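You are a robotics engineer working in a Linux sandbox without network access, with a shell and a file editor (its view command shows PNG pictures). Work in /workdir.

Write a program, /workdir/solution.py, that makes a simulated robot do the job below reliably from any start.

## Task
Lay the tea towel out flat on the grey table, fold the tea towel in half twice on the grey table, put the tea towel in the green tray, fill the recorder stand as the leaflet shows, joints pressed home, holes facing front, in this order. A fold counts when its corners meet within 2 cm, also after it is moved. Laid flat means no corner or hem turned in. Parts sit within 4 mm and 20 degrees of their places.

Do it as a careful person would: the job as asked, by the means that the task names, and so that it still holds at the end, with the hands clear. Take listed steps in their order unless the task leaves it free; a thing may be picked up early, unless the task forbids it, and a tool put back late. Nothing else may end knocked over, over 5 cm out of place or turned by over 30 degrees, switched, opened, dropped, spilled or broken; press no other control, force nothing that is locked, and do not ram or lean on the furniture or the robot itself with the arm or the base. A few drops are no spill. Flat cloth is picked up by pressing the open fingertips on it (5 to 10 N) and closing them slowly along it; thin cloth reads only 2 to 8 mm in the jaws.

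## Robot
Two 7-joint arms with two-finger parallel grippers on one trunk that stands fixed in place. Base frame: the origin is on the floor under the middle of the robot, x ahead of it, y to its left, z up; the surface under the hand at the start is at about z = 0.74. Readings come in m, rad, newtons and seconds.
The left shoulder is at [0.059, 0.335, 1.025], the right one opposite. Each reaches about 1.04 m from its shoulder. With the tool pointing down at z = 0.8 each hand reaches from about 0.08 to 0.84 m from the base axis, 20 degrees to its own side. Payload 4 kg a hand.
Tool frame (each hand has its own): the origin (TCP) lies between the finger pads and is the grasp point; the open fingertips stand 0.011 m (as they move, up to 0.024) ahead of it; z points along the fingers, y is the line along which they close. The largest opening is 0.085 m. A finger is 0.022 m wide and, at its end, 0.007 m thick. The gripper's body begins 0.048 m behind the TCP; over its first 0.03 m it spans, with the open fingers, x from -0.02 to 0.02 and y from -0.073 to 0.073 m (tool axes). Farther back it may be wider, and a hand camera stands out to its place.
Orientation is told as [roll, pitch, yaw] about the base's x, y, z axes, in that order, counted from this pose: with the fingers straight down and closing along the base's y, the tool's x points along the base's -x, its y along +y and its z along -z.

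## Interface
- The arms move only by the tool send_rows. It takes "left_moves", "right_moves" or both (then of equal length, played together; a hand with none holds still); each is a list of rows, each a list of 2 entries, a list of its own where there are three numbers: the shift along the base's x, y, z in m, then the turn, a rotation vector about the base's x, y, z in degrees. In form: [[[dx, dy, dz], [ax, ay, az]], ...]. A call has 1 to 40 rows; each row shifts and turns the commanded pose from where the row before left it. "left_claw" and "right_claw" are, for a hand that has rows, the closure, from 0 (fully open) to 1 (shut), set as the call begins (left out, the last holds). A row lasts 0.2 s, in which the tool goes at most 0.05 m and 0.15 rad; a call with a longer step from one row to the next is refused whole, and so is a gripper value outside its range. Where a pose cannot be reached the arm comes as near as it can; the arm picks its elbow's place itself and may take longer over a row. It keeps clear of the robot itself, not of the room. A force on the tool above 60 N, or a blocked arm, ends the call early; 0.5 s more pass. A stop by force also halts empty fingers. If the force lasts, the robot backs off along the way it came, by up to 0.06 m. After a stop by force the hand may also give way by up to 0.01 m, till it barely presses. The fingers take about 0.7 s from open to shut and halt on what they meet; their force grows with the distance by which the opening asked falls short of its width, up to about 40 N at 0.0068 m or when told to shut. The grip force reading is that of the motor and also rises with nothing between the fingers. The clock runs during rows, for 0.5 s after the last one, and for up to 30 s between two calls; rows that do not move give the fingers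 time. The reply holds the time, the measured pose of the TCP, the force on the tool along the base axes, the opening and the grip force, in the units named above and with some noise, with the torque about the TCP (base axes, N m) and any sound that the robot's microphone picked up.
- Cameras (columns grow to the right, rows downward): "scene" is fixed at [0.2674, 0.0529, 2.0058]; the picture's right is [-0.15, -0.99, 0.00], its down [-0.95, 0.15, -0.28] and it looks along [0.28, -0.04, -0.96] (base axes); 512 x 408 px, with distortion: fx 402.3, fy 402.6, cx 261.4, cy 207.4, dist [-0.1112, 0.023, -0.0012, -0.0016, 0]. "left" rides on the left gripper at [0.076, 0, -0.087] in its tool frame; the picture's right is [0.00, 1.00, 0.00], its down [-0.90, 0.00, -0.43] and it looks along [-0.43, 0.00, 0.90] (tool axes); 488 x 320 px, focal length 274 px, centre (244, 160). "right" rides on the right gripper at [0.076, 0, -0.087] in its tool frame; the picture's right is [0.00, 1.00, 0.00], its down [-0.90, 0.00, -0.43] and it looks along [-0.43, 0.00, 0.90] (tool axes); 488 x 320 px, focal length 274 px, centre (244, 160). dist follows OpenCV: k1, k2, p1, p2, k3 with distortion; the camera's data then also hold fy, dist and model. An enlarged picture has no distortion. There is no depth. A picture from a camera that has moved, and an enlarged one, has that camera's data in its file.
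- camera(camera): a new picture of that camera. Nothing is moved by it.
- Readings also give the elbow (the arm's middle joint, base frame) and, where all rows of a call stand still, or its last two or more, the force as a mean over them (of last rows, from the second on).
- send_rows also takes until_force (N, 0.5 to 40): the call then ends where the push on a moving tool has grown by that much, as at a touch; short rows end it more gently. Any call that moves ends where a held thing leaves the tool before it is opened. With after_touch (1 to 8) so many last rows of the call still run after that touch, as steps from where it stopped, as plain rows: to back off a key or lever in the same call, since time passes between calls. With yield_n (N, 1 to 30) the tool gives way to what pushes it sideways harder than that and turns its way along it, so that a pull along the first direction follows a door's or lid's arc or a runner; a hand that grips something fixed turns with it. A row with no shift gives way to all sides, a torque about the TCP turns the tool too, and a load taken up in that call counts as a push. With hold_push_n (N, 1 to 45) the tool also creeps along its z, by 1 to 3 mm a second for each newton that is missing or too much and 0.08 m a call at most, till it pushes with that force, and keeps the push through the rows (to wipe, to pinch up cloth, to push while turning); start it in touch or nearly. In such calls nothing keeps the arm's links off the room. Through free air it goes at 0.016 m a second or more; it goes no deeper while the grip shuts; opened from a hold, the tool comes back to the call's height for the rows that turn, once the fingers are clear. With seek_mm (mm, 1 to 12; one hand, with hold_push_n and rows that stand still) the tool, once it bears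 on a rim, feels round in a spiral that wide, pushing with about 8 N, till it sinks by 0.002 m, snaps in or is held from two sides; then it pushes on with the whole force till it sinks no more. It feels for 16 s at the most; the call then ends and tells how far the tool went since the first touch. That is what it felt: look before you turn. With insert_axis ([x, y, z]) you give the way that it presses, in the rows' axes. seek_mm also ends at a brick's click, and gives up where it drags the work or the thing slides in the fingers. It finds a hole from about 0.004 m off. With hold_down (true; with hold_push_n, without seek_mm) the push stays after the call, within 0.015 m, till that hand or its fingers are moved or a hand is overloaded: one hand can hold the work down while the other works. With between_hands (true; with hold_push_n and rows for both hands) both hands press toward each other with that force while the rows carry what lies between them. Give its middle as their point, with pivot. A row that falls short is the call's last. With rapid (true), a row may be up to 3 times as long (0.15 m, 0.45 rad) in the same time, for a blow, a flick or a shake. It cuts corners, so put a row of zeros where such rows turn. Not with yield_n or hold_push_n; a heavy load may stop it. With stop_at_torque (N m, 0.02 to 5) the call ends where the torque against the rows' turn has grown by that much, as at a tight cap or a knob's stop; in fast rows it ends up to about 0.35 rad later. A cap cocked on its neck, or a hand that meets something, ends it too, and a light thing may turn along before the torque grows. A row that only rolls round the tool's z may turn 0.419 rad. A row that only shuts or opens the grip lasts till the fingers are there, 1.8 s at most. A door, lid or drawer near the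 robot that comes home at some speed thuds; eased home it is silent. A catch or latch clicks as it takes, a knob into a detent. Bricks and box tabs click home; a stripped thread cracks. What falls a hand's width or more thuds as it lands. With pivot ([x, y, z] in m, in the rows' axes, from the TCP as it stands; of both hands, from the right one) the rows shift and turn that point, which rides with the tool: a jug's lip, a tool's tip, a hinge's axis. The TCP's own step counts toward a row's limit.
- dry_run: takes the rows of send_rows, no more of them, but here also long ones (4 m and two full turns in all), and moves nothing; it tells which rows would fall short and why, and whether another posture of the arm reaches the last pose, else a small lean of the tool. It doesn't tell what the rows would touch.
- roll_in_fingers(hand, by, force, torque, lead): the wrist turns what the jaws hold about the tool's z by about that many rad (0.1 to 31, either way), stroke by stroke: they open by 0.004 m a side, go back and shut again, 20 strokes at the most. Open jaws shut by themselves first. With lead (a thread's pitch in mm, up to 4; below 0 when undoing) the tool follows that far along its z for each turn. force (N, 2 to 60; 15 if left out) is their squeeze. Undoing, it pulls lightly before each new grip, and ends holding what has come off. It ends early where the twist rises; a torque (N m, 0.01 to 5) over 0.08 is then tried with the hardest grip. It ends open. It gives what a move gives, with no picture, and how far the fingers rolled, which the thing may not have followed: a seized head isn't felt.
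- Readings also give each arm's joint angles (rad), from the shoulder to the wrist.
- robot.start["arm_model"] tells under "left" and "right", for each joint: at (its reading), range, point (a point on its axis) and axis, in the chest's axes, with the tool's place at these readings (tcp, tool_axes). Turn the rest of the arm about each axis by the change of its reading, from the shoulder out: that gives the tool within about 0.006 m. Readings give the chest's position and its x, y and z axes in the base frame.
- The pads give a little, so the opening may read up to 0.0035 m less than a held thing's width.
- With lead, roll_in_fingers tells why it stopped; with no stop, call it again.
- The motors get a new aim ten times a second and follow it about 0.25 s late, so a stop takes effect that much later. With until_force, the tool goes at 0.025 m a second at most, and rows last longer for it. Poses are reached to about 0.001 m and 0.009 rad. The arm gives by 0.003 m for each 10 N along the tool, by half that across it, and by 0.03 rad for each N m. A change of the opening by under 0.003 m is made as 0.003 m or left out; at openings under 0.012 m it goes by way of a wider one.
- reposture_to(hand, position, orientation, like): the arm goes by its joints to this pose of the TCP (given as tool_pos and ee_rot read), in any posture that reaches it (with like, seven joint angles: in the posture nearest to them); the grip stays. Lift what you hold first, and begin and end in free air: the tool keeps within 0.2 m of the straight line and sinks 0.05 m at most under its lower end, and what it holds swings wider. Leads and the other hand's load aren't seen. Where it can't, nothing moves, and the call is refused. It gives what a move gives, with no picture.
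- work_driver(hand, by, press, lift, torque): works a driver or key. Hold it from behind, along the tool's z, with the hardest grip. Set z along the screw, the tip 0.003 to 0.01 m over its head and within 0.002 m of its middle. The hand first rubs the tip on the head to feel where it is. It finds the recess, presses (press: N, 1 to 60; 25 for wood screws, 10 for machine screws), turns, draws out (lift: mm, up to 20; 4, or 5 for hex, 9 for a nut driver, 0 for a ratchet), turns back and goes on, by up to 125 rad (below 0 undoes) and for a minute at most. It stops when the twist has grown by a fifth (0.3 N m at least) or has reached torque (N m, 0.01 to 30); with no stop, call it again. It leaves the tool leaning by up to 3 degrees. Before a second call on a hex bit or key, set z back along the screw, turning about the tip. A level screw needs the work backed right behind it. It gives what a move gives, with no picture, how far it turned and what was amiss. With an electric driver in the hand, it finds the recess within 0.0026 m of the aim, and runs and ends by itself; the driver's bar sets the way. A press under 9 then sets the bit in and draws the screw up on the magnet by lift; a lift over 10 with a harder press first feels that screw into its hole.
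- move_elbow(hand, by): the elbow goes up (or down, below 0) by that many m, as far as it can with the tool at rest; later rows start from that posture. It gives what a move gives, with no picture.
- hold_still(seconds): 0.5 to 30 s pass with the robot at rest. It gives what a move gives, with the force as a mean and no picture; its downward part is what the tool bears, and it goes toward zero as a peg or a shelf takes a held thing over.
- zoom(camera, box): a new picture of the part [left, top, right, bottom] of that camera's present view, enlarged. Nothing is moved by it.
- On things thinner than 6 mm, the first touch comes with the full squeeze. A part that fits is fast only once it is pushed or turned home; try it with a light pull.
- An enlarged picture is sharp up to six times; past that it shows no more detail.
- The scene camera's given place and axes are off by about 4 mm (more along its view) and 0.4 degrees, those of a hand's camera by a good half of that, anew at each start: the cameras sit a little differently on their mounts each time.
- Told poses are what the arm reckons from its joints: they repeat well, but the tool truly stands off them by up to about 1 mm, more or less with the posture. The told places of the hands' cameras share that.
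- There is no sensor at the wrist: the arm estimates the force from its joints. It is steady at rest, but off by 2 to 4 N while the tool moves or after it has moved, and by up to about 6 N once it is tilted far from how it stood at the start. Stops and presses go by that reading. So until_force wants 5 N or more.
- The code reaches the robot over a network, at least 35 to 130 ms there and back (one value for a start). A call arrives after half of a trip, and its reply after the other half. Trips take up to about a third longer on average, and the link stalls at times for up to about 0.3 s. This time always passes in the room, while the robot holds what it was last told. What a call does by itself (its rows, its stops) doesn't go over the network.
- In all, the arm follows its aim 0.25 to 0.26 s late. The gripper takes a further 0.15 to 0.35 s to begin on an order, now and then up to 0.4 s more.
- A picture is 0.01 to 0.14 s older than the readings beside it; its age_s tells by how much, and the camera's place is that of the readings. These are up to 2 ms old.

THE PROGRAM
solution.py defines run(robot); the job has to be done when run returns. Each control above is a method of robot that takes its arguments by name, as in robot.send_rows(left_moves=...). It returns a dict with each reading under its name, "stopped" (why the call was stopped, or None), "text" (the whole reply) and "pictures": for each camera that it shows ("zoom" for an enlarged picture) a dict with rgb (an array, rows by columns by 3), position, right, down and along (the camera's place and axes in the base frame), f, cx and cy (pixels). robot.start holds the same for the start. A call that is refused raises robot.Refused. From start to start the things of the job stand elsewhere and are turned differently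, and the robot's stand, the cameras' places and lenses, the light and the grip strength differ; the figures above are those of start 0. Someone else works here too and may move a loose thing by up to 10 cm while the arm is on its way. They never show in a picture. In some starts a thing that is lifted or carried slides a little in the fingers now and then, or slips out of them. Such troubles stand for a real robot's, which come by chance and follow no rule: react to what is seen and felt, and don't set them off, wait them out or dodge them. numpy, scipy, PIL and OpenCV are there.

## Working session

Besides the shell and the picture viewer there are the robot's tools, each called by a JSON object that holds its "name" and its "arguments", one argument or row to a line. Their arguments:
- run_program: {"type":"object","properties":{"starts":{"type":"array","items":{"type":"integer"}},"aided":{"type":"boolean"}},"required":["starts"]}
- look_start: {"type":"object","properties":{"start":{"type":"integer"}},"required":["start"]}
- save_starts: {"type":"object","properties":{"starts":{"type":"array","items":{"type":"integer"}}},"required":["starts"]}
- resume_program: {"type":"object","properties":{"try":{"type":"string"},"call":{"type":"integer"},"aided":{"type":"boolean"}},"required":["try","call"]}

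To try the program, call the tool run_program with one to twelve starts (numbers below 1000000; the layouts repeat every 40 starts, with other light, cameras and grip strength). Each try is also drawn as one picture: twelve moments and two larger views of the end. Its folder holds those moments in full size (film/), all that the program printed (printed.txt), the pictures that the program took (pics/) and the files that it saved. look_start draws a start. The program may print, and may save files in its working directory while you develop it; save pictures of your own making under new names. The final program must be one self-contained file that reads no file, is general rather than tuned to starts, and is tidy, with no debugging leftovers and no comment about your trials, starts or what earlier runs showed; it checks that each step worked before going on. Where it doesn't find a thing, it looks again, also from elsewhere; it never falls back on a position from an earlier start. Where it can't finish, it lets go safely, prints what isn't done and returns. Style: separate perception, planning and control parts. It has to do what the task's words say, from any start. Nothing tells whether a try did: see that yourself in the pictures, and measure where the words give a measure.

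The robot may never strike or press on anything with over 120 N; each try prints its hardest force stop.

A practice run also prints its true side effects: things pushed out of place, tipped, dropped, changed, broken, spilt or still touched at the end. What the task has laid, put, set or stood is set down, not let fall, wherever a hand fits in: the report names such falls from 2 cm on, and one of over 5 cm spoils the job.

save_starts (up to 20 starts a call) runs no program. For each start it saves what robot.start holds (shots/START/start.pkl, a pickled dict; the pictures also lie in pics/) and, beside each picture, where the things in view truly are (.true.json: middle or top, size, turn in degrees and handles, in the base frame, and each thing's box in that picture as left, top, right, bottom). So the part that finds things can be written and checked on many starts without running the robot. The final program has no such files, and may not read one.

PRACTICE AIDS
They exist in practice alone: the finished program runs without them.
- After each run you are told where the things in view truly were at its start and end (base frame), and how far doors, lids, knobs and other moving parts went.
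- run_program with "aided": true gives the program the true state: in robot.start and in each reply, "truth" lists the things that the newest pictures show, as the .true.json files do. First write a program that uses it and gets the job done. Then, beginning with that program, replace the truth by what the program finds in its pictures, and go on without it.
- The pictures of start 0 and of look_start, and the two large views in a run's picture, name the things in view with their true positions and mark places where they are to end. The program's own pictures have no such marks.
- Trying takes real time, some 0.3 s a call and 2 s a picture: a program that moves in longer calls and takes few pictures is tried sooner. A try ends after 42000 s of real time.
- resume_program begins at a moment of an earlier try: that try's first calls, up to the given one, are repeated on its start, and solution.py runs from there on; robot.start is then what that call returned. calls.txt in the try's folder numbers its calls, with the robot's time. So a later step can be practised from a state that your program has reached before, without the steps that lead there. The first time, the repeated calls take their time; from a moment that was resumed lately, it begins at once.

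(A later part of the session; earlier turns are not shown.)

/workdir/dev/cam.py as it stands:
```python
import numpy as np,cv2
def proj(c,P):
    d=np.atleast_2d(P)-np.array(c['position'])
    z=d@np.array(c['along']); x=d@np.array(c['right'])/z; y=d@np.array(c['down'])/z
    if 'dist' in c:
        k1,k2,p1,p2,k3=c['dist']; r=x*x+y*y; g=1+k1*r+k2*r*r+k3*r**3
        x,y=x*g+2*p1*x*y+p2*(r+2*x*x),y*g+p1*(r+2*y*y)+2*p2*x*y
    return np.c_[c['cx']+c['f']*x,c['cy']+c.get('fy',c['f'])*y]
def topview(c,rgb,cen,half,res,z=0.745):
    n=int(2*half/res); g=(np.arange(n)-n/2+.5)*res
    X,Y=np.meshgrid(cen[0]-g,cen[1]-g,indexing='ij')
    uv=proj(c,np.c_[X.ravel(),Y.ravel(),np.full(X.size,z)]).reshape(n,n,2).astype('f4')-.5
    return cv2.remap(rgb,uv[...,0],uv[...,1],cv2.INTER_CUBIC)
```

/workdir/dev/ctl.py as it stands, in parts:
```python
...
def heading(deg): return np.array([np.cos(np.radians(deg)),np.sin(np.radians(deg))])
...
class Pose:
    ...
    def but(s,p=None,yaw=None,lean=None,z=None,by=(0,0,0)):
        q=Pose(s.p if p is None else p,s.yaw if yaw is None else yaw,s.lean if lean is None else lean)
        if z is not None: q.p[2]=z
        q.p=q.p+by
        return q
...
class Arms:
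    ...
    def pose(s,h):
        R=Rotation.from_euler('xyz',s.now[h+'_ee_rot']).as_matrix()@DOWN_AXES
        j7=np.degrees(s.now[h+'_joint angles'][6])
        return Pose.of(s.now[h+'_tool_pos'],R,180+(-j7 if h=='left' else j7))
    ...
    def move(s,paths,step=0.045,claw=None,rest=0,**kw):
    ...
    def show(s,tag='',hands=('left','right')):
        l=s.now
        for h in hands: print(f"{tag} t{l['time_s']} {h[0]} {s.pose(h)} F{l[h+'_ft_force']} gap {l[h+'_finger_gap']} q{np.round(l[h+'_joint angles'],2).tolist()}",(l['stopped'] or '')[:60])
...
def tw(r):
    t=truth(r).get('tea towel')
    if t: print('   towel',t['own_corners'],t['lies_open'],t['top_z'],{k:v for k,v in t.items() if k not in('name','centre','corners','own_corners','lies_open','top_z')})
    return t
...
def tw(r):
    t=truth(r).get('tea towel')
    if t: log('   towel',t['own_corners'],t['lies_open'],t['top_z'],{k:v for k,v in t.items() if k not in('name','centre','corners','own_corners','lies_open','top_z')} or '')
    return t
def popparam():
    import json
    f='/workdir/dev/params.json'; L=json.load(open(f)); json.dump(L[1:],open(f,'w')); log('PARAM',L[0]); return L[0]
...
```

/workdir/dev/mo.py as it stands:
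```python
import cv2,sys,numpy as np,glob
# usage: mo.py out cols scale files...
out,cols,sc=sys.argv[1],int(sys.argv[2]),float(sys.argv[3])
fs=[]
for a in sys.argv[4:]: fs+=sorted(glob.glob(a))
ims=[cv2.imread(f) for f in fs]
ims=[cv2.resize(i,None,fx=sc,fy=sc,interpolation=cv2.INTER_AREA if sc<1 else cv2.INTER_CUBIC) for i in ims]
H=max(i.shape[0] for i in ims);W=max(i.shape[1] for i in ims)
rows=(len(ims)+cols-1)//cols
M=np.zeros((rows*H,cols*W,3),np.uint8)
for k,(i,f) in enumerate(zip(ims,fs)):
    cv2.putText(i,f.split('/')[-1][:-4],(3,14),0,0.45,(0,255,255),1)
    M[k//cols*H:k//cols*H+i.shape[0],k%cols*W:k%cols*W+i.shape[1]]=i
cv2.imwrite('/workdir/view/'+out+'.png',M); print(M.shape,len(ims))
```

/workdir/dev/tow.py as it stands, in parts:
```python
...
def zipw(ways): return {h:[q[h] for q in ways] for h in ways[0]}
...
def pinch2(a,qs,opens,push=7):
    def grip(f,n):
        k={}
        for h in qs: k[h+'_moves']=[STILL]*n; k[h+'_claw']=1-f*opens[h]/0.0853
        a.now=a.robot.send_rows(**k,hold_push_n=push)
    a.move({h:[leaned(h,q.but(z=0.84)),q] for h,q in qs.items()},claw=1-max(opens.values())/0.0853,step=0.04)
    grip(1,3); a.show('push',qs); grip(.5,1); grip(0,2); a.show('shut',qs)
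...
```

{"name": "run_program", "arguments": {
  "starts": [13,20,25,36,39,11],
  "aided": true
}}

```text
start 13: the program ran to its end; ended at 40 s after 29 calls; force stops 0; side effects: none; picture: runs/023_start13/film.png
truly, at the start (base frame, m): tea towel middle [0.543, -0.07, 0.757], its own corners [[0.421, -0.046, 0.741], [0.522, -0.133, 0.742], [0.687, -0.118, 0.741], [0.571, -0.013, 0.741]], 28% lying open; grey table top [0.581, -0.048, 0.74], turned -95.0 degrees; towel tray top [0.511, 0.31, 0.744], turned -69.0 degrees; recorder stand middle [0.461, -0.184, 0.765], turned -77.0 degrees; cleaning rod middle [0.592, -0.437, 0.855], turned -79.0 degrees; cream foot joint middle [0.388, -0.415, 0.781], turned -79.0 degrees; red foot joint middle [0.339, -0.494, 0.781], turned -79.0 degrees; blue foot joint middle [0.326, -0.428, 0.781], turned -79.0 degrees; cream middle joint middle [0.465, -0.469, 0.835], turned -79.0 degrees; cream head joint middle [0.514, -0.389, 0.811], turned -79.0 degrees; red middle joint middle [0.527, -0.456, 0.835], turned -79.0 degrees; red head joint middle [0.451, -0.402, 0.811], turned -79.0 degrees; blue middle joint middle [0.577, -0.377, 0.835], turned -79.0 degrees; blue head joint middle [0.37, -0.474, 0.765], turned -75.0 degrees; drying board middle [0.458, -0.436, 0.759], turned -79.0 degrees; leaflet middle [0.758, -0.391, 0.873], turned -94.0 degrees
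truly, at the end (base frame, m): tea towel middle [0.543, -0.07, 0.757], its own corners [[0.421, -0.046, 0.741], [0.522, -0.133, 0.742], [0.687, -0.118, 0.741], [0.571, -0.013, 0.741]], 28% lying open; grey table top [0.581, -0.048, 0.74], turned -95.0 degrees; towel tray top [0.511, 0.31, 0.744], turned -69.0 degrees; recorder stand middle [0.461, -0.184, 0.765], turned -77.0 degrees; cleaning rod middle [0.592, -0.437, 0.855], turned -79.0 degrees; cream foot joint middle [0.388, -0.415, 0.781], turned -79.0 degrees; red foot joint middle [0.339, -0.494, 0.781], turned -79.0 degrees; blue foot joint middle [0.326, -0.428, 0.781], turned -79.0 degrees; cream middle joint middle [0.465, -0.469, 0.835], turned -79.0 degrees; cream head joint middle [0.514, -0.389, 0.811], turned -79.0 degrees; red middle joint middle [0.527, -0.456, 0.835], turned -79.0 degrees; red head joint middle [0.451, -0.402, 0.811], turned -79.0 degrees; blue middle joint middle [0.577, -0.377, 0.835], turned -79.0 degrees; blue head joint middle [0.37, -0.474, 0.765], turned -75.0 degrees; drying board middle [0.458, -0.436, 0.759], turned -79.0 degrees; green tray middle [0.511, 0.31, 0.755], turned -69.0 degrees

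start 20: the program ran to its end; ended at 38 s after 29 calls; force stops 0; side effects: none; picture: runs/023_start20/film.png
truly, at the start (base frame, m): tea towel middle [0.527, 0.026, 0.756], its own corners [[0.41, 0.001, 0.77], [0.487, 0.033, 0.741], [0.666, -0.062, 0.769], [0.535, 0.16, 0.741]], 32% lying open; grey table top [0.578, -0.015, 0.74], turned -90.0 degrees; towel tray top [0.489, 0.301, 0.744], turned -91.0 degrees; recorder stand middle [0.525, -0.181, 0.765], turned -70.0 degrees; cleaning rod middle [0.617, -0.474, 0.855], turned -94.0 degrees; cream foot joint middle [0.427, -0.4, 0.781], turned -94.0 degrees; blue foot joint middle [0.363, -0.396, 0.781], turned -94.0 degrees; cream middle joint middle [0.486, -0.472, 0.835], turned -94.0 degrees; cream head joint middle [0.554, -0.408, 0.811], turned -94.0 degrees; red middle joint middle [0.55, -0.476, 0.835], turned -94.0 degrees; red head joint middle [0.491, -0.404, 0.811], turned -94.0 degrees; blue middle joint middle [0.618, -0.412, 0.835], turned -94.0 degrees; blue head joint middle [0.422, -0.468, 0.811], turned -94.0 degrees; drying board middle [0.488, -0.438, 0.759], turned -94.0 degrees; green tray middle [0.489, 0.301, 0.755], turned -91.0 degrees; leaflet middle [0.79, -0.249, 0.873], turned -88.0 degrees
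truly, at the end (base frame, m): tea towel middle [0.527, 0.026, 0.756], its own corners [[0.41, 0.001, 0.77], [0.487, 0.033, 0.741], [0.666, -0.062, 0.769], [0.535, 0.16, 0.741]], 32% lying open; grey table top [0.578, -0.015, 0.74], turned -90.0 degrees; towel tray top [0.489, 0.301, 0.744], turned -91.0 degrees; recorder stand middle [0.525, -0.181, 0.765], turned -70.0 degrees; cleaning rod middle [0.617, -0.474, 0.855], turned -94.0 degrees; cream foot joint middle [0.427, -0.4, 0.781], turned -94.0 degrees; red foot joint middle [0.359, -0.464, 0.781], turned -94.0 degrees; blue foot joint middle [0.363, -0.396, 0.781], turned -94.0 degrees; cream middle joint middle [0.486, -0.472, 0.835], turned -94.0 degrees; cream head joint middle [0.554, -0.408, 0.811], turned -94.0 degrees; red middle joint middle [0.55, -0.476, 0.835], turned -94.0 degrees; red head joint middle [0.491, -0.404, 0.811], turned -94.0 degrees; blue middle joint middle [0.618, -0.412, 0.835], turned -94.0 degrees; blue head joint middle [0.422, -0.468, 0.811], turned -94.0 degrees; drying board middle [0.488, -0.438, 0.759], turned -94.0 degrees; green tray middle [0.489, 0.301, 0.755], turned -91.0 degrees

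start 25: the program ran to its end; ended at 35 s after 29 calls; force stops 0; side effects: none; picture: runs/023_start25/film.png
truly, at the start (base frame, m): tea towel middle [0.573, 0.159, 0.758], its own corners [[0.469, 0.091, 0.741], [0.55, 0.147, 0.741], [0.727, 0.188, 0.741], [0.507, 0.22, 0.741]], 30% lying open; grey table top [0.568, 0.114, 0.74], turned -84.0 degrees; towel tray top [0.467, 0.432, 0.744], turned -72.0 degrees; recorder stand middle [0.536, -0.023, 0.765], turned -61.0 degrees; cleaning rod middle [0.618, -0.34, 0.855], turned -96.0 degrees; cream foot joint middle [0.431, -0.258, 0.781], turned -96.0 degrees; blue foot joint middle [0.367, -0.251, 0.781], turned -96.0 degrees; cream middle joint middle [0.487, -0.332, 0.835], turned -96.0 degrees; cream head joint middle [0.558, -0.271, 0.811], turned -96.0 degrees; red middle joint middle [0.551, -0.339, 0.835], turned -96.0 degrees; red head joint middle [0.494, -0.264, 0.811], turned -96.0 degrees; blue middle joint middle [0.622, -0.278, 0.835], turned -96.0 degrees; blue head joint middle [0.424, -0.325, 0.811], turned -96.0 degrees; drying board middle [0.491, -0.298, 0.759], turned -96.0 degrees; leaflet middle [0.821, -0.22, 0.873], turned -84.0 degrees; green tray middle [0.467, 0.432, 0.755], turned -72.0 degrees
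truly, at the end (base frame, m): tea towel middle [0.573, 0.159, 0.758], its own corners [[0.469, 0.091, 0.741], [0.55, 0.147, 0.741], [0.727, 0.188, 0.741], [0.507, 0.22, 0.741]], 30% lying open; grey table top [0.568, 0.114, 0.74], turned -84.0 degrees; towel tray top [0.467, 0.432, 0.744], turned -72.0 degrees; recorder stand middle [0.536, -0.023, 0.765], turned -61.0 degrees; cleaning rod middle [0.618, -0.34, 0.855], turned -96.0 degrees; cream foot joint middle [0.431, -0.258, 0.781], turned -96.0 degrees; red foot joint middle [0.36, -0.319, 0.781], turned -96.0 degrees; blue foot joint middle [0.367, -0.251, 0.781], turned -96.0 degrees; cream middle joint middle [0.487, -0.332, 0.835], turned -96.0 degrees; cream head joint middle [0.558, -0.271, 0.811], turned -96.0 degrees; red middle joint middle [0.551, -0.339, 0.835], turned -96.0 degrees; red head joint middle [0.494, -0.264, 0.811], turned -96.0 degrees; blue middle joint middle [0.622, -0.278, 0.835], turned -96.0 degrees; blue head joint middle [0.424, -0.325, 0.811], turned -96.0 degrees; green tray middle [0.467, 0.432, 0.755], turned -72.0 degrees; drying board middle [0.491, -0.298, 0.759], turned -96.0 degrees

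start 36: the program ran to its end; ended at 32 s after 29 calls; force stops 0; side effects: none; picture: runs/023_start36/film.png
truly, at the start (base frame, m): tea towel middle [0.486, 0.074, 0.757], its own corners [[0.389, 0.022, 0.755], [0.453, 0.073, 0.741], [0.649, 0.028, 0.761], [0.46, 0.207, 0.741]], 30% lying open; grey table top [0.593, 0.044, 0.74], turned -87.0 degrees; towel tray top [0.472, 0.345, 0.744], turned -96.0 degrees; recorder stand middle [0.474, -0.141, 0.765], turned -117.0 degrees; cleaning rod middle [0.668, -0.444, 0.855], turned -98.0 degrees; cream foot joint middle [0.485, -0.354, 0.781], turned -98.0 degrees; red foot joint middle [0.431, -0.485, 0.754], turned 161.0 degrees; blue foot joint middle [0.422, -0.345, 0.781], turned -98.0 degrees; cream middle joint middle [0.538, -0.431, 0.835], turned -98.0 degrees; cream head joint middle [0.612, -0.373, 0.811], turned -98.0 degrees; red middle joint middle [0.602, -0.44, 0.835], turned -98.0 degrees; red head joint middle [0.548, -0.364, 0.811], turned -98.0 degrees; blue middle joint middle [0.675, -0.382, 0.835], turned -98.0 degrees; blue head joint middle [0.475, -0.422, 0.811], turned -98.0 degrees; drying board middle [0.543, -0.397, 0.759], turned -98.0 degrees; green tray middle [0.472, 0.345, 0.755], turned -96.0 degrees
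truly, at the end (base frame, m): tea towel middle [0.486, 0.074, 0.757], its own corners [[0.389, 0.022, 0.755], [0.453, 0.073, 0.741], [0.649, 0.028, 0.761], [0.46, 0.207, 0.741]], 30% lying open; grey table top [0.593, 0.044, 0.74], turned -87.0 degrees; towel tray top [0.472, 0.345, 0.744], turned -96.0 degrees; recorder stand middle [0.474, -0.141, 0.765], turned -117.0 degrees; cleaning rod middle [0.668, -0.444, 0.855], turned -98.0 degrees; cream foot joint middle [0.485, -0.354, 0.781], turned -98.0 degrees; red foot joint middle [0.431, -0.485, 0.754], turned 161.0 degrees; blue foot joint middle [0.422, -0.345, 0.781], turned -98.0 degrees; cream middle joint middle [0.538, -0.431, 0.835], turned -98.0 degrees; cream head joint middle [0.612, -0.373, 0.811], turned -98.0 degrees; red middle joint middle [0.602, -0.44, 0.835], turned -98.0 degrees; red head joint middle [0.548, -0.364, 0.811], turned -98.0 degrees; blue middle joint middle [0.675, -0.382, 0.835], turned -98.0 degrees; blue head joint middle [0.475, -0.422, 0.811], turned -98.0 degrees; green tray middle [0.472, 0.345, 0.755], turned -96.0 degrees; drying board middle [0.543, -0.397, 0.759], turned -98.0 degrees

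start 39: the program ran to its end; ended at 34 s after 29 calls; force stops 0; side effects: none; picture: runs/023_start39/film.png
truly, at the start (base frame, m): tea towel middle [0.641, 0.069, 0.759], its own corners [[0.533, 0.03, 0.747], [0.609, 0.078, 0.741], [0.795, 0.03, 0.741], [0.612, 0.181, 0.741]], 27% lying open; grey table top [0.662, 0.056, 0.74], turned -87.0 degrees; towel tray top [0.603, 0.361, 0.744], turned -100.0 degrees; recorder stand middle [0.57, -0.14, 0.765], turned -62.0 degrees; cleaning rod middle [0.743, -0.367, 0.855], turned -89.0 degrees; cream foot joint middle [0.531, -0.32, 0.781], turned 139.0 degrees; red foot joint middle [0.485, -0.377, 0.781], turned -89.0 degrees; blue foot joint middle [0.484, -0.309, 0.781], turned -89.0 degrees; cream middle joint middle [0.613, -0.375, 0.835], turned -89.0 degrees; cream head joint middle [0.676, -0.306, 0.811], turned -89.0 degrees; red middle joint middle [0.677, -0.374, 0.835], turned -89.0 degrees; red head joint middle [0.586, -0.309, 0.764], turned 153.0 degrees; blue middle joint middle [0.74, -0.305, 0.835], turned -89.0 degrees; blue head joint middle [0.549, -0.376, 0.811], turned -89.0 degrees; drying board middle [0.612, -0.341, 0.759], turned -89.0 degrees; green tray middle [0.603, 0.361, 0.755], turned -100.0 degrees
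truly, at the end (base frame, m): tea towel middle [0.641, 0.069, 0.759], its own corners [[0.533, 0.03, 0.747], [0.609, 0.078, 0.741], [0.795, 0.03, 0.741], [0.612, 0.181, 0.741]], 27% lying open; grey table top [0.662, 0.056, 0.74], turned -87.0 degrees; towel tray top [0.603, 0.361, 0.744], turned -100.0 degrees; recorder stand middle [0.57, -0.14, 0.765], turned -62.0 degrees; cleaning rod middle [0.743, -0.367, 0.855], turned -89.0 degrees; cream foot joint middle [0.531, -0.32, 0.781], turned 139.0 degrees; red foot joint middle [0.485, -0.377, 0.781], turned -89.0 degrees; blue foot joint middle [0.484, -0.309, 0.781], turned -89.0 degrees; cream middle joint middle [0.613, -0.375, 0.835], turned -89.0 degrees; cream head joint middle [0.676, -0.306, 0.811], turned -89.0 degrees; red middle joint middle [0.677, -0.374, 0.835], turned -89.0 degrees; red head joint middle [0.586, -0.309, 0.764], turned 153.0 degrees; blue middle joint middle [0.74, -0.305, 0.835], turned -89.0 degrees; blue head joint middle [0.549, -0.376, 0.811], turned -89.0 degrees; drying board middle [0.612, -0.341, 0.759], turned -89.0 degrees; green tray middle [0.603, 0.361, 0.755], turned -100.0 degrees

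start 11: the program ran to its end; ended at 37 s after 29 calls; force stops 0; side effects: none; picture: runs/023_start11/film.png
truly, at the start (base frame, m): tea towel middle [0.558, 0.101, 0.757], its own corners [[0.443, 0.155, 0.741], [0.525, 0.112, 0.741], [0.678, 0.016, 0.772], [0.551, 0.223, 0.742]], 30% lying open; grey table top [0.641, 0.085, 0.74], turned -89.0 degrees; towel tray top [0.577, 0.42, 0.744], turned -86.0 degrees; recorder stand middle [0.557, -0.044, 0.765], turned -69.0 degrees; cleaning rod middle [0.721, -0.31, 0.855], turned -85.0 degrees; cream foot joint middle [0.522, -0.265, 0.781], turned -85.0 degrees; red foot joint middle [0.464, -0.338, 0.781], turned -85.0 degrees; blue foot joint middle [0.458, -0.27, 0.781], turned -85.0 degrees; cream middle joint middle [0.592, -0.327, 0.835], turned -85.0 degrees; cream head joint middle [0.634, -0.237, 0.811], turned 72.0 degrees; red middle joint middle [0.656, -0.322, 0.835], turned -85.0 degrees; red head joint middle [0.586, -0.26, 0.811], turned -85.0 degrees; blue middle joint middle [0.713, -0.249, 0.835], turned -85.0 degrees; blue head joint middle [0.528, -0.333, 0.811], turned -85.0 degrees; drying board middle [0.589, -0.293, 0.759], turned -85.0 degrees; green tray middle [0.577, 0.42, 0.755], turned -86.0 degrees
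truly, at the end (base frame, m): tea towel middle [0.558, 0.101, 0.757], its own corners [[0.443, 0.155, 0.741], [0.525, 0.112, 0.741], [0.678, 0.016, 0.772], [0.551, 0.223, 0.742]], 30% lying open; grey table top [0.641, 0.085, 0.74], turned -89.0 degrees; towel tray top [0.577, 0.42, 0.744], turned -86.0 degrees; recorder stand middle [0.557, -0.044, 0.765], turned -69.0 degrees; cleaning rod middle [0.721, -0.31, 0.855], turned -85.0 degrees; cream foot joint middle [0.522, -0.265, 0.781], turned -85.0 degrees; red foot joint middle [0.464, -0.338, 0.781], turned -85.0 degrees; blue foot joint middle [0.458, -0.27, 0.781], turned -85.0 degrees; cream middle joint middle [0.592, -0.327, 0.835], turned -85.0 degrees; cream head joint middle [0.634, -0.237, 0.811], turned 72.0 degrees; red middle joint middle [0.656, -0.322, 0.835], turned -85.0 degrees; red head joint middle [0.586, -0.26, 0.811], turned -85.0 degrees; blue middle joint middle [0.713, -0.249, 0.835], turned -85.0 degrees; blue head joint middle [0.528, -0.333, 0.811], turned -85.0 degrees; green tray middle [0.577, 0.42, 0.755], turned -86.0 degrees; drying board middle [0.589, -0.293, 0.759], turned -85.0 degrees
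```

```bash
cd /workdir
cat runs/023_*/log.txt | cut -c1-200; ls runs/023_start13/pics | grep png | tr '\n' ' '; python dev/mo.py a 4 0.9 'runs/023_start13/pics/0[0-9][3-9]*.png' 'runs/023_start13/pics/0[1-9][0-2]*.png'
```

```text
short right [ 0.3979 -0.293   1.0187] yaw 180.0 lean [60.5  0. ] [ 0.4326 -0.2919  1.0386] yaw 180.0 lean [52.8 -0.3] 0.0, 1.0]]
short right [ 0.2669 -0.436   1.0187] yaw 180.0 lean [60.5  0. ] [ 0.3176 -0.4352  1.0474] yaw 180.1 lean [49.4 -0. ] 0.0, 1.0]]
short right [ 0.2848 -0.3552  1.0187] yaw 155.0 lean [ 54.8 -25.6] [ 0.318  -0.4356  1.0476] yaw 179.6 lean [49.2 -0.6] 0.0, 1.0]]
short right [ 0.2699 -0.184   0.9837] yaw 180.0 lean [60.5  0. ] [ 0.3176 -0.1839  1.0106] yaw 179.6 lean [49.9 -0.2] 001, 1.0]]
short right [ 0.2969 -0.438   1.0187] yaw 180.0 lean [60.5  0. ] [ 0.3443 -0.4375  1.0456] yaw 180.1 lean [50.   0.1] 001, 1.0]]
short right [ 0.3148 -0.3572  1.0187] yaw 155.0 lean [ 54.8 -25.6] [ 0.3434 -0.4387  1.0452] yaw 180.0 lean [50.  0.] 0.0, 1.0]]
short right [ 0.3339 -0.181   0.9837] yaw 180.0 lean [60.5  0. ] [ 0.3727 -0.1813  1.0053] yaw 180.2 lean [51.9 -0. ] 0.0, 1.0]]
short right [ 0.2999 -0.298   1.0187] yaw 180.0 lean [60.5  0. ] [ 0.356  -0.2981  1.0504] yaw 180.1 lean [48.2  0.4] 0.0, 1.0]]
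short right [ 0.3519 -0.397   1.0187] yaw 180.0 lean [60.5  0. ] [ 0.394  -0.397   1.0433] yaw 179.7 lean [51.2 -0.1] 0.0, 1.0]]
short right [ 0.3698 -0.3162  1.0187] yaw 155.0 lean [ 54.8 -25.6] [ 0.3937 -0.3956  1.0425] yaw 179.2 lean [51.2 -0.5] 0.0, 1.0]]
short right [ 0.2829 -0.141   0.9837] yaw 180.0 lean [60.5  0. ] [ 0.3464 -0.1402  1.0199] yaw 180.0 lean [46.7  0.4] 0.0, 1.0]]
short right [ 0.4209 -0.341   1.0187] yaw 180.0 lean [60.5  0. ] [ 0.4501 -0.3417  1.0355] yaw 180.1 lean [54.1  0.2] 0.0, 1.0]]
short right [ 0.4388 -0.2602  1.0187] yaw 155.0 lean [ 54.8 -25.6] [ 0.4445 -0.2949  1.0256] yaw 166.0 lean [ 54.5 -14.8] 0.0, 1.0]]
short right [ 0.3789 -0.14    0.9837] yaw 180.0 lean [60.5  0. ] [ 0.3883 -0.1403  0.9892] yaw 180.0 lean [58.1  0.3] 0.0, 1.0]]
000_left.png 000_right.png 000_scene.png 004_left.png 005_right.png 008_left.png 009_right.png 011_left.png 012_zoom.png 016_right.png 017_zoom.png 019_right.png 020_zoom.png 022_right.png 023_zoom.png 026_right.png 027_zoom.png 029_right.png 030_zoom.png 033_right.png 034_zoom.png (1440, 1756, 3) 18
```

View /workdir/view/a.png

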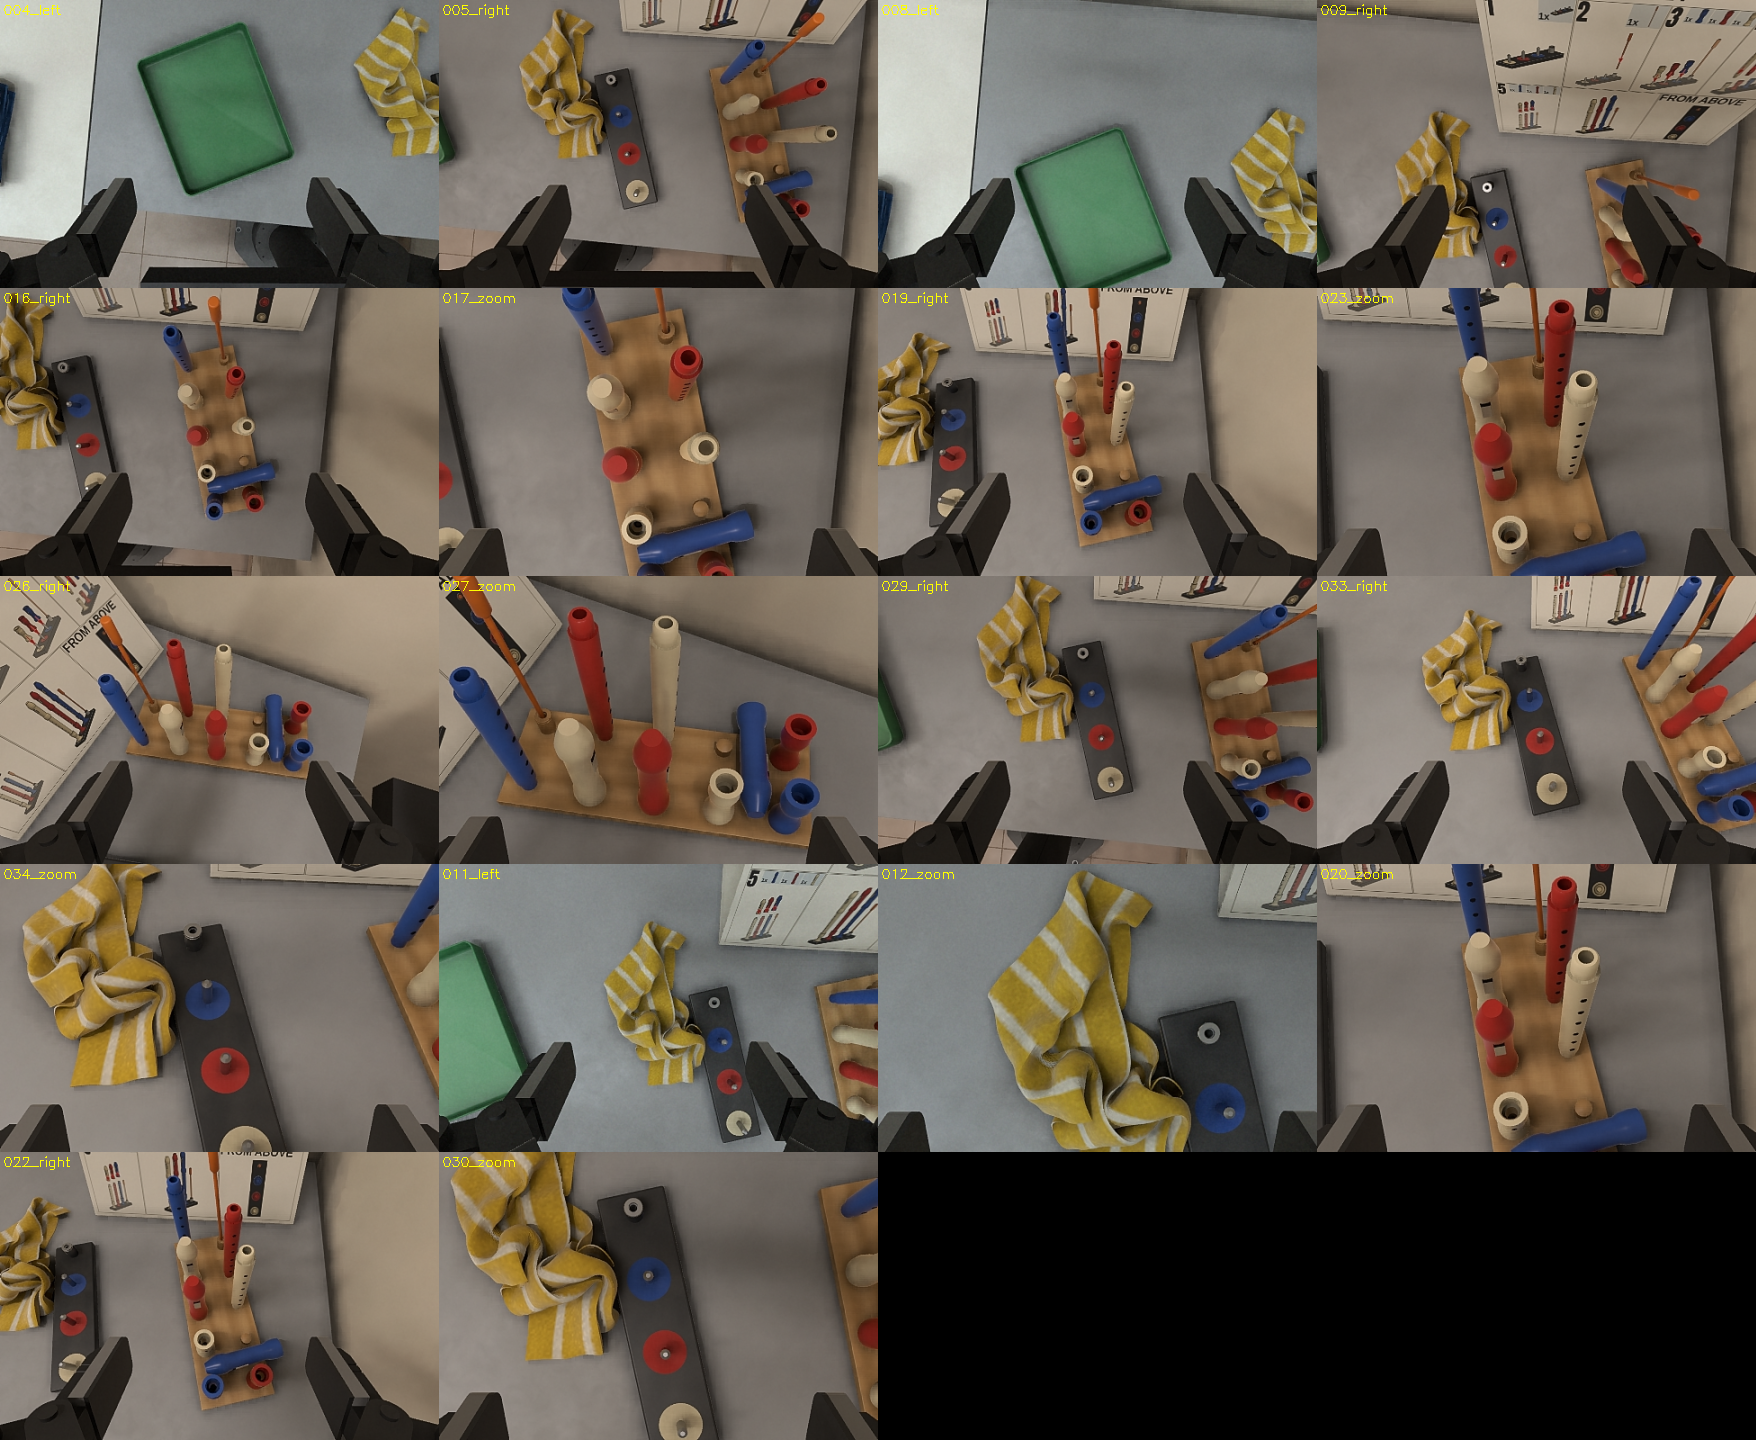

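```bash
cd /workdir && python dev/mo.py a 4 0.9 'runs/023_start[23][0569]/pics/012_zoom.png' 'runs/023_start[23][0569]/pics/016_right.png' 'runs/023_start3[69]/pics/027_zoom.png' 'runs/023_start11/pics/027_zoom.png' 'runs/023_start11/pics/012_zoom.png'
```

```text
(864, 1756, 3) 9
```

View /workdir/view/a.png

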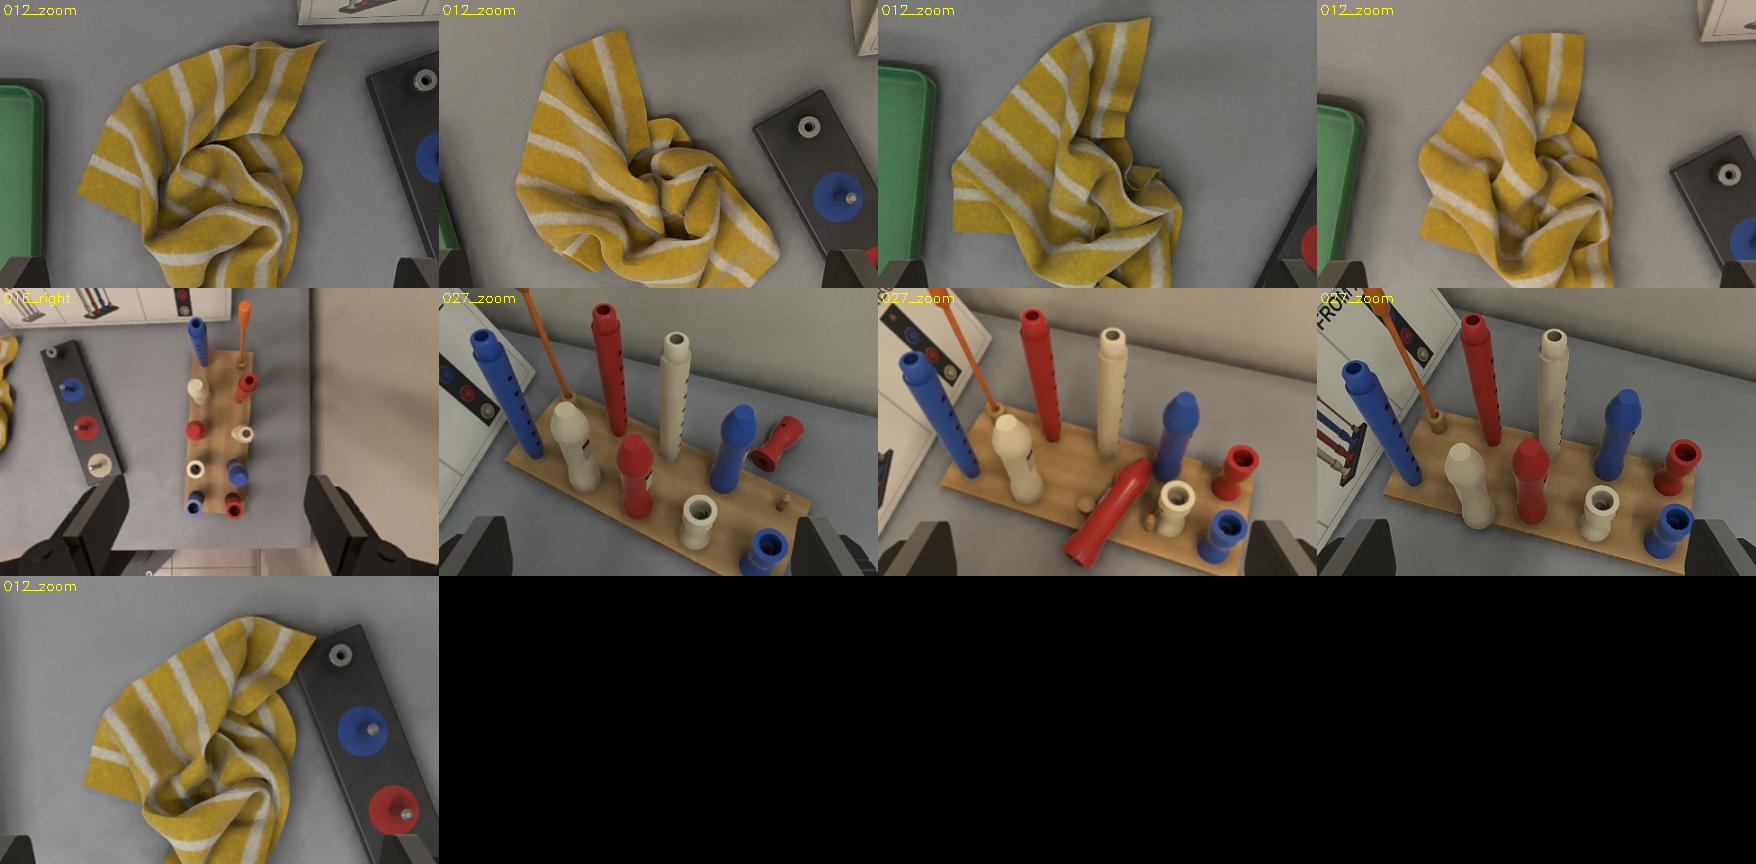

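```bash
cd /workdir
cat > solution.py <<'E'
import sys,os
sys.path.insert(0,'/workdir/dev')
from tow import *
def two(mid,phi,w,z,lean=8):
    v=heading(phi)
    return {h:Pose([*(np.array(mid)+s*w*v),z],180+phi,-s*v*lean) for h,s in (('left',1),('right',-1))}
def run(robot):
    a=Arms(robot); a.grip(H,0); h='left'
    c=np.array([0.511,0.265]); u=heading(-45)
    if popparam():
        q=Pose([*(c+u*0.012),0.80],225)
        a.move({h:q,'right':Pose([0.45,-0.1,0.9],180)},claw=1.0); a.move({h:q.but(p=[*(c+u*0.002),0.769])},step=0.01)
        a.grip([h],1,4,hold_push_n=10); a.move({h:a.pose(h).but(z=0.86)},step=0.02)
    a.move({'left':Pose([0.69,0.2,0.86],180),'right':Pose([0.48,0.0,0.86],180)})
    m=[0.605,0.113]
    pinch2(a,two(m,0,0.07,0.769),{h:.04 for h in H})
    a.move(zipw([two(m,0,.07,0.95)]+[two([0.605-0.22*k/4,0.113],22.5*k,.07,0.95) for k in range(1,5)]),step=0.03,rest=3); a.show('hang'); tw(robot.camera(camera='scene'))
    P=lambda x,z:two([x,0.113],90,.07,z)
    a.move(zipw([P(0.385,0.86),P(0.44,0.85)]),step=0.02,rest=2); a.show('edge'); tw(robot.camera(camera='scene'))
    a.move(zipw([P(0.51,0.81),P(0.58,0.78),P(0.6,0.775)]),step=0.02); a.show('laid'); tw(robot.camera(camera='scene'))
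    a.grip(H,0.6); a.move({h:a.pose(h).but(by=[0.012,0,0.06]) for h in H},step=0.02)
    a.move({'left':Pose([0.55,0.2,0.92],180,(25,0)),'right':Pose([0.45,-0.15,0.9],270)},claw=0)
    a.move({'left':Pose([0.47,0.113,0.92],180,(25,0))})
    tw(robot.camera(camera='left'))
E
echo '[0,1]' > dev/params.json
```

```text
(no output)
```

{"name": "resume_program", "arguments": {
  "try": "runs/013_start1",
  "call": 85,
  "aided": true
}}

```text
start 1: the program ran to its end; ended at 182 s after 17 calls; force stops 0; side effects: none; picture: runs/024_start1/film.png
truly, at the start (base frame, m): tea towel middle [0.645, -0.029, 0.756], its own corners [[0.527, -0.063, 0.772], [0.603, -0.026, 0.741], [0.762, -0.101, 0.758], [0.63, 0.097, 0.741]], 29% lying open; grey table top [0.724, -0.016, 0.74], turned -88.0 degrees; towel tray top [0.657, 0.32, 0.744], turned -91.0 degrees; recorder stand middle [0.624, -0.255, 0.765], turned -87.0 degrees; cleaning rod middle [0.773, -0.402, 0.855], turned -81.0 degrees; cream foot joint middle [0.571, -0.372, 0.781], turned -81.0 degrees; red foot joint middle [0.518, -0.449, 0.781], turned -81.0 degrees; blue foot joint middle [0.508, -0.382, 0.781], turned -81.0 degrees; cream middle joint middle [0.645, -0.429, 0.835], turned -81.0 degrees; cream head joint middle [0.697, -0.352, 0.811], turned -81.0 degrees; red middle joint middle [0.708, -0.419, 0.835], turned -81.0 degrees; red head joint middle [0.634, -0.362, 0.811], turned -81.0 degrees; blue middle joint middle [0.761, -0.342, 0.835], turned -81.0 degrees; blue head joint middle [0.582, -0.439, 0.811], turned -81.0 degrees; drying board middle [0.64, -0.395, 0.759], turned -81.0 degrees; green tray middle [0.657, 0.32, 0.755], turned -91.0 degrees
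truly, at the end (base frame, m): tea towel middle [0.538, 0.104, 0.747], its own corners [[0.476, 0.003, 0.741], [0.453, 0.025, 0.741], [0.476, 0.018, 0.741], [0.461, 0.028, 0.759]], 25% lying open; grey table top [0.724, -0.016, 0.74], turned -88.0 degrees; towel tray top [0.658, 0.44, 0.744], turned -90.0 degrees; recorder stand middle [0.624, -0.255, 0.765], turned -87.0 degrees; cleaning rod middle [0.773, -0.402, 0.855], turned -81.0 degrees; cream foot joint middle [0.571, -0.372, 0.781], turned -81.0 degrees; red foot joint middle [0.518, -0.449, 0.781], turned -81.0 degrees; blue foot joint middle [0.508, -0.382, 0.781], turned -81.0 degrees; cream middle joint middle [0.645, -0.429, 0.835], turned -81.0 degrees; cream head joint middle [0.697, -0.352, 0.811], turned -81.0 degrees; red middle joint middle [0.708, -0.419, 0.835], turned -81.0 degrees; red head joint middle [0.634, -0.362, 0.811], turned -81.0 degrees; blue middle joint middle [0.761, -0.342, 0.835], turned -81.0 degrees; blue head joint middle [0.582, -0.439, 0.811], turned -81.0 degrees; drying board middle [0.64, -0.395, 0.759], turned -81.0 degrees; green tray middle [0.658, 0.44, 0.755], turned -90.0 degrees
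```

{"name": "resume_program", "arguments": {
  "try": "runs/013_start1",
  "call": 85,
  "aided": true
}}

```text
start 1: the program ran to its end; ended at 182 s after 21 calls; force stops 0; side effects: none; picture: runs/025_start1/film.png
truly, at the start (base frame, m): tea towel middle [0.645, -0.029, 0.756], its own corners [[0.527, -0.063, 0.772], [0.603, -0.026, 0.741], [0.762, -0.101, 0.758], [0.63, 0.097, 0.741]], 29% lying open; grey table top [0.724, -0.016, 0.74], turned -88.0 degrees; towel tray top [0.657, 0.32, 0.744], turned -91.0 degrees; recorder stand middle [0.624, -0.255, 0.765], turned -87.0 degrees; cleaning rod middle [0.773, -0.402, 0.855], turned -81.0 degrees; cream foot joint middle [0.571, -0.372, 0.781], turned -81.0 degrees; red foot joint middle [0.518, -0.449, 0.781], turned -81.0 degrees; blue foot joint middle [0.508, -0.382, 0.781], turned -81.0 degrees; cream middle joint middle [0.645, -0.429, 0.835], turned -81.0 degrees; cream head joint middle [0.697, -0.352, 0.811], turned -81.0 degrees; red middle joint middle [0.708, -0.419, 0.835], turned -81.0 degrees; red head joint middle [0.634, -0.362, 0.811], turned -81.0 degrees; blue middle joint middle [0.761, -0.342, 0.835], turned -81.0 degrees; blue head joint middle [0.582, -0.439, 0.811], turned -81.0 degrees; drying board middle [0.64, -0.395, 0.759], turned -81.0 degrees; green tray middle [0.657, 0.32, 0.755], turned -91.0 degrees
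truly, at the end (base frame, m): tea towel middle [0.539, 0.104, 0.745], its own corners [[0.482, 0.0, 0.741], [0.459, 0.019, 0.741], [0.482, 0.01, 0.741], [0.463, 0.022, 0.755]], 26% lying open; grey table top [0.724, -0.016, 0.74], turned -88.0 degrees; towel tray top [0.658, 0.44, 0.744], turned -90.0 degrees; recorder stand middle [0.624, -0.255, 0.765], turned -87.0 degrees; cleaning rod middle [0.773, -0.402, 0.855], turned -81.0 degrees; cream foot joint middle [0.571, -0.372, 0.781], turned -81.0 degrees; red foot joint middle [0.518, -0.449, 0.781], turned -81.0 degrees; blue foot joint middle [0.508, -0.382, 0.781], turned -81.0 degrees; cream middle joint middle [0.645, -0.429, 0.835], turned -81.0 degrees; cream head joint middle [0.697, -0.352, 0.811], turned -81.0 degrees; red middle joint middle [0.708, -0.419, 0.835], turned -81.0 degrees; red head joint middle [0.634, -0.362, 0.811], turned -81.0 degrees; blue middle joint middle [0.761, -0.342, 0.835], turned -81.0 degrees; blue head joint middle [0.582, -0.439, 0.811], turned -81.0 degrees; drying board middle [0.64, -0.395, 0.759], turned -81.0 degrees; green tray middle [0.658, 0.44, 0.755], turned -90.0 degrees
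```

```bash
cd /workdir && for r in 024 025; do cat runs/${r}_start1/log.txt | cut -c1-200; done; python dev/mo.py a 4 0.9 'runs/024_start1/pics/1[1-9]*[te].png' 'runs/025_start1/pics/1[1-9]*[te].png'
```

```text
PARAM 0
push t152.9 l [0.675 0.112 0.765] y180 l[-8.  0.] F[-0.5, 1.2, 6.5] g0.0407 | r [0.536 0.113 0.767] y180 l[8. 0.] F[-1.7, -1.2, 7.1] g0.0405 
shut t160.9 l [0.675 0.113 0.768] y180 l[-8. -0.] F[-1.0, 2.0, 7.2] g0.0028 | r [0.537 0.114 0.768] y180 l[8. 0.] F[1.0, -2.6, 7.4] g0.0052 
hang t167.7 l [0.384 0.184 0.945] y270 l[-0. -8.] F[2.6, -1.7, 1.6] g0.0028 | r [0.382 0.042 0.945] y270 l[0. 8.] F[-0.3, 1.2, 0.0] g0.0048 
   towel [[0.385, 0.005, 0.8], [0.389, 0.022, 0.773], [0.39, 0.018, 0.79], [0.357, 0.029, 0.791]] 0.08 0.937 
edge t171.1 l [0.439 0.183 0.85 ] y270 l[ 0. -8.] F[-0.2, 1.0, 0.3] g0.0028 | r [0.439 0.044 0.85 ] y270 l[0. 8.] F[-0.9, -1.0, 0.5] g0.0048 
   towel [[0.386, 0.005, 0.719], [0.38, 0.028, 0.694], [0.393, 0.021, 0.708], [0.358, 0.026, 0.719]] 0.14 0.842 
laid t174.1 l [0.601 0.182 0.775] y270 l[-0. -8.] F[-0.7, 0.3, 2.9] g0.0028 | r [0.6   0.043 0.777] y270 l[-0.  8.] F[-0.4, 1.7, 2.3] g0.0052 
   towel [[0.487, -0.001, 0.744], [0.463, 0.02, 0.741], [0.486, 0.014, 0.741], [0.47, 0.025, 0.762]] 0.23 0.773 
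   towel [[0.476, 0.003, 0.741], [0.453, 0.025, 0.741], [0.476, 0.018, 0.741], [0.461, 0.028, 0.759]] 0.25 0.775 
PARAM 1
push t157.8 l [0.674 0.113 0.765] y180 l[-8. -0.] F[0.0, 1.2, 7.0] g0.04 | r [0.536 0.114 0.767] y180 l[8. 0.] F[0.2, -2.0, 6.9] g0.04 
shut t161.7 l [0.675 0.114 0.767] y180 l[-8. -0.] F[1.5, 0.6, 7.0] g0.0041 | r [0.537 0.114 0.768] y180 l[8. 0.] F[1.6, 0.8, 8.3] g0.0052 
hang t168.4 l [0.384 0.183 0.944] y269 l[ 0. -8.] F[1.8, -1.3, -0.3] g0.0041 | r [0.383 0.042 0.944] y270 l[-0.  8.] F[0.3, -1.1, -1.2] g0.0048 
   towel [[0.383, 0.006, 0.799], [0.386, 0.022, 0.772], [0.388, 0.017, 0.789], [0.355, 0.025, 0.788]] 0.07 0.935 
edge t171.1 l [0.439 0.183 0.851] y270 l[ 0. -8.] F[0.7, -0.1, 0.4] g0.0041 | r [0.44  0.043 0.85 ] y270 l[0. 8.] F[0.5, -0.3, 0.0] g0.0048 
   towel [[0.386, 0.007, 0.718], [0.383, 0.022, 0.695], [0.392, 0.015, 0.709], [0.363, 0.022, 0.714]] 0.12 0.842 
laid t174.1 l [0.6   0.183 0.774] y270 l[-0. -8.] F[-0.5, 0.4, 2.1] g0.0041 | r [0.601 0.043 0.776] y270 l[-0.  8.] F[0.0, 2.2, 2.0] g0.0052 
   towel [[0.488, -0.001, 0.743], [0.465, 0.017, 0.741], [0.487, 0.009, 0.742], [0.469, 0.02, 0.757]] 0.24 0.766 
   towel [[0.482, 0.0, 0.741], [0.459, 0.019, 0.741], [0.482, 0.01, 0.741], [0.463, 0.022, 0.755]] 0.26 0.766 
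(734, 1844, 3) 8
```

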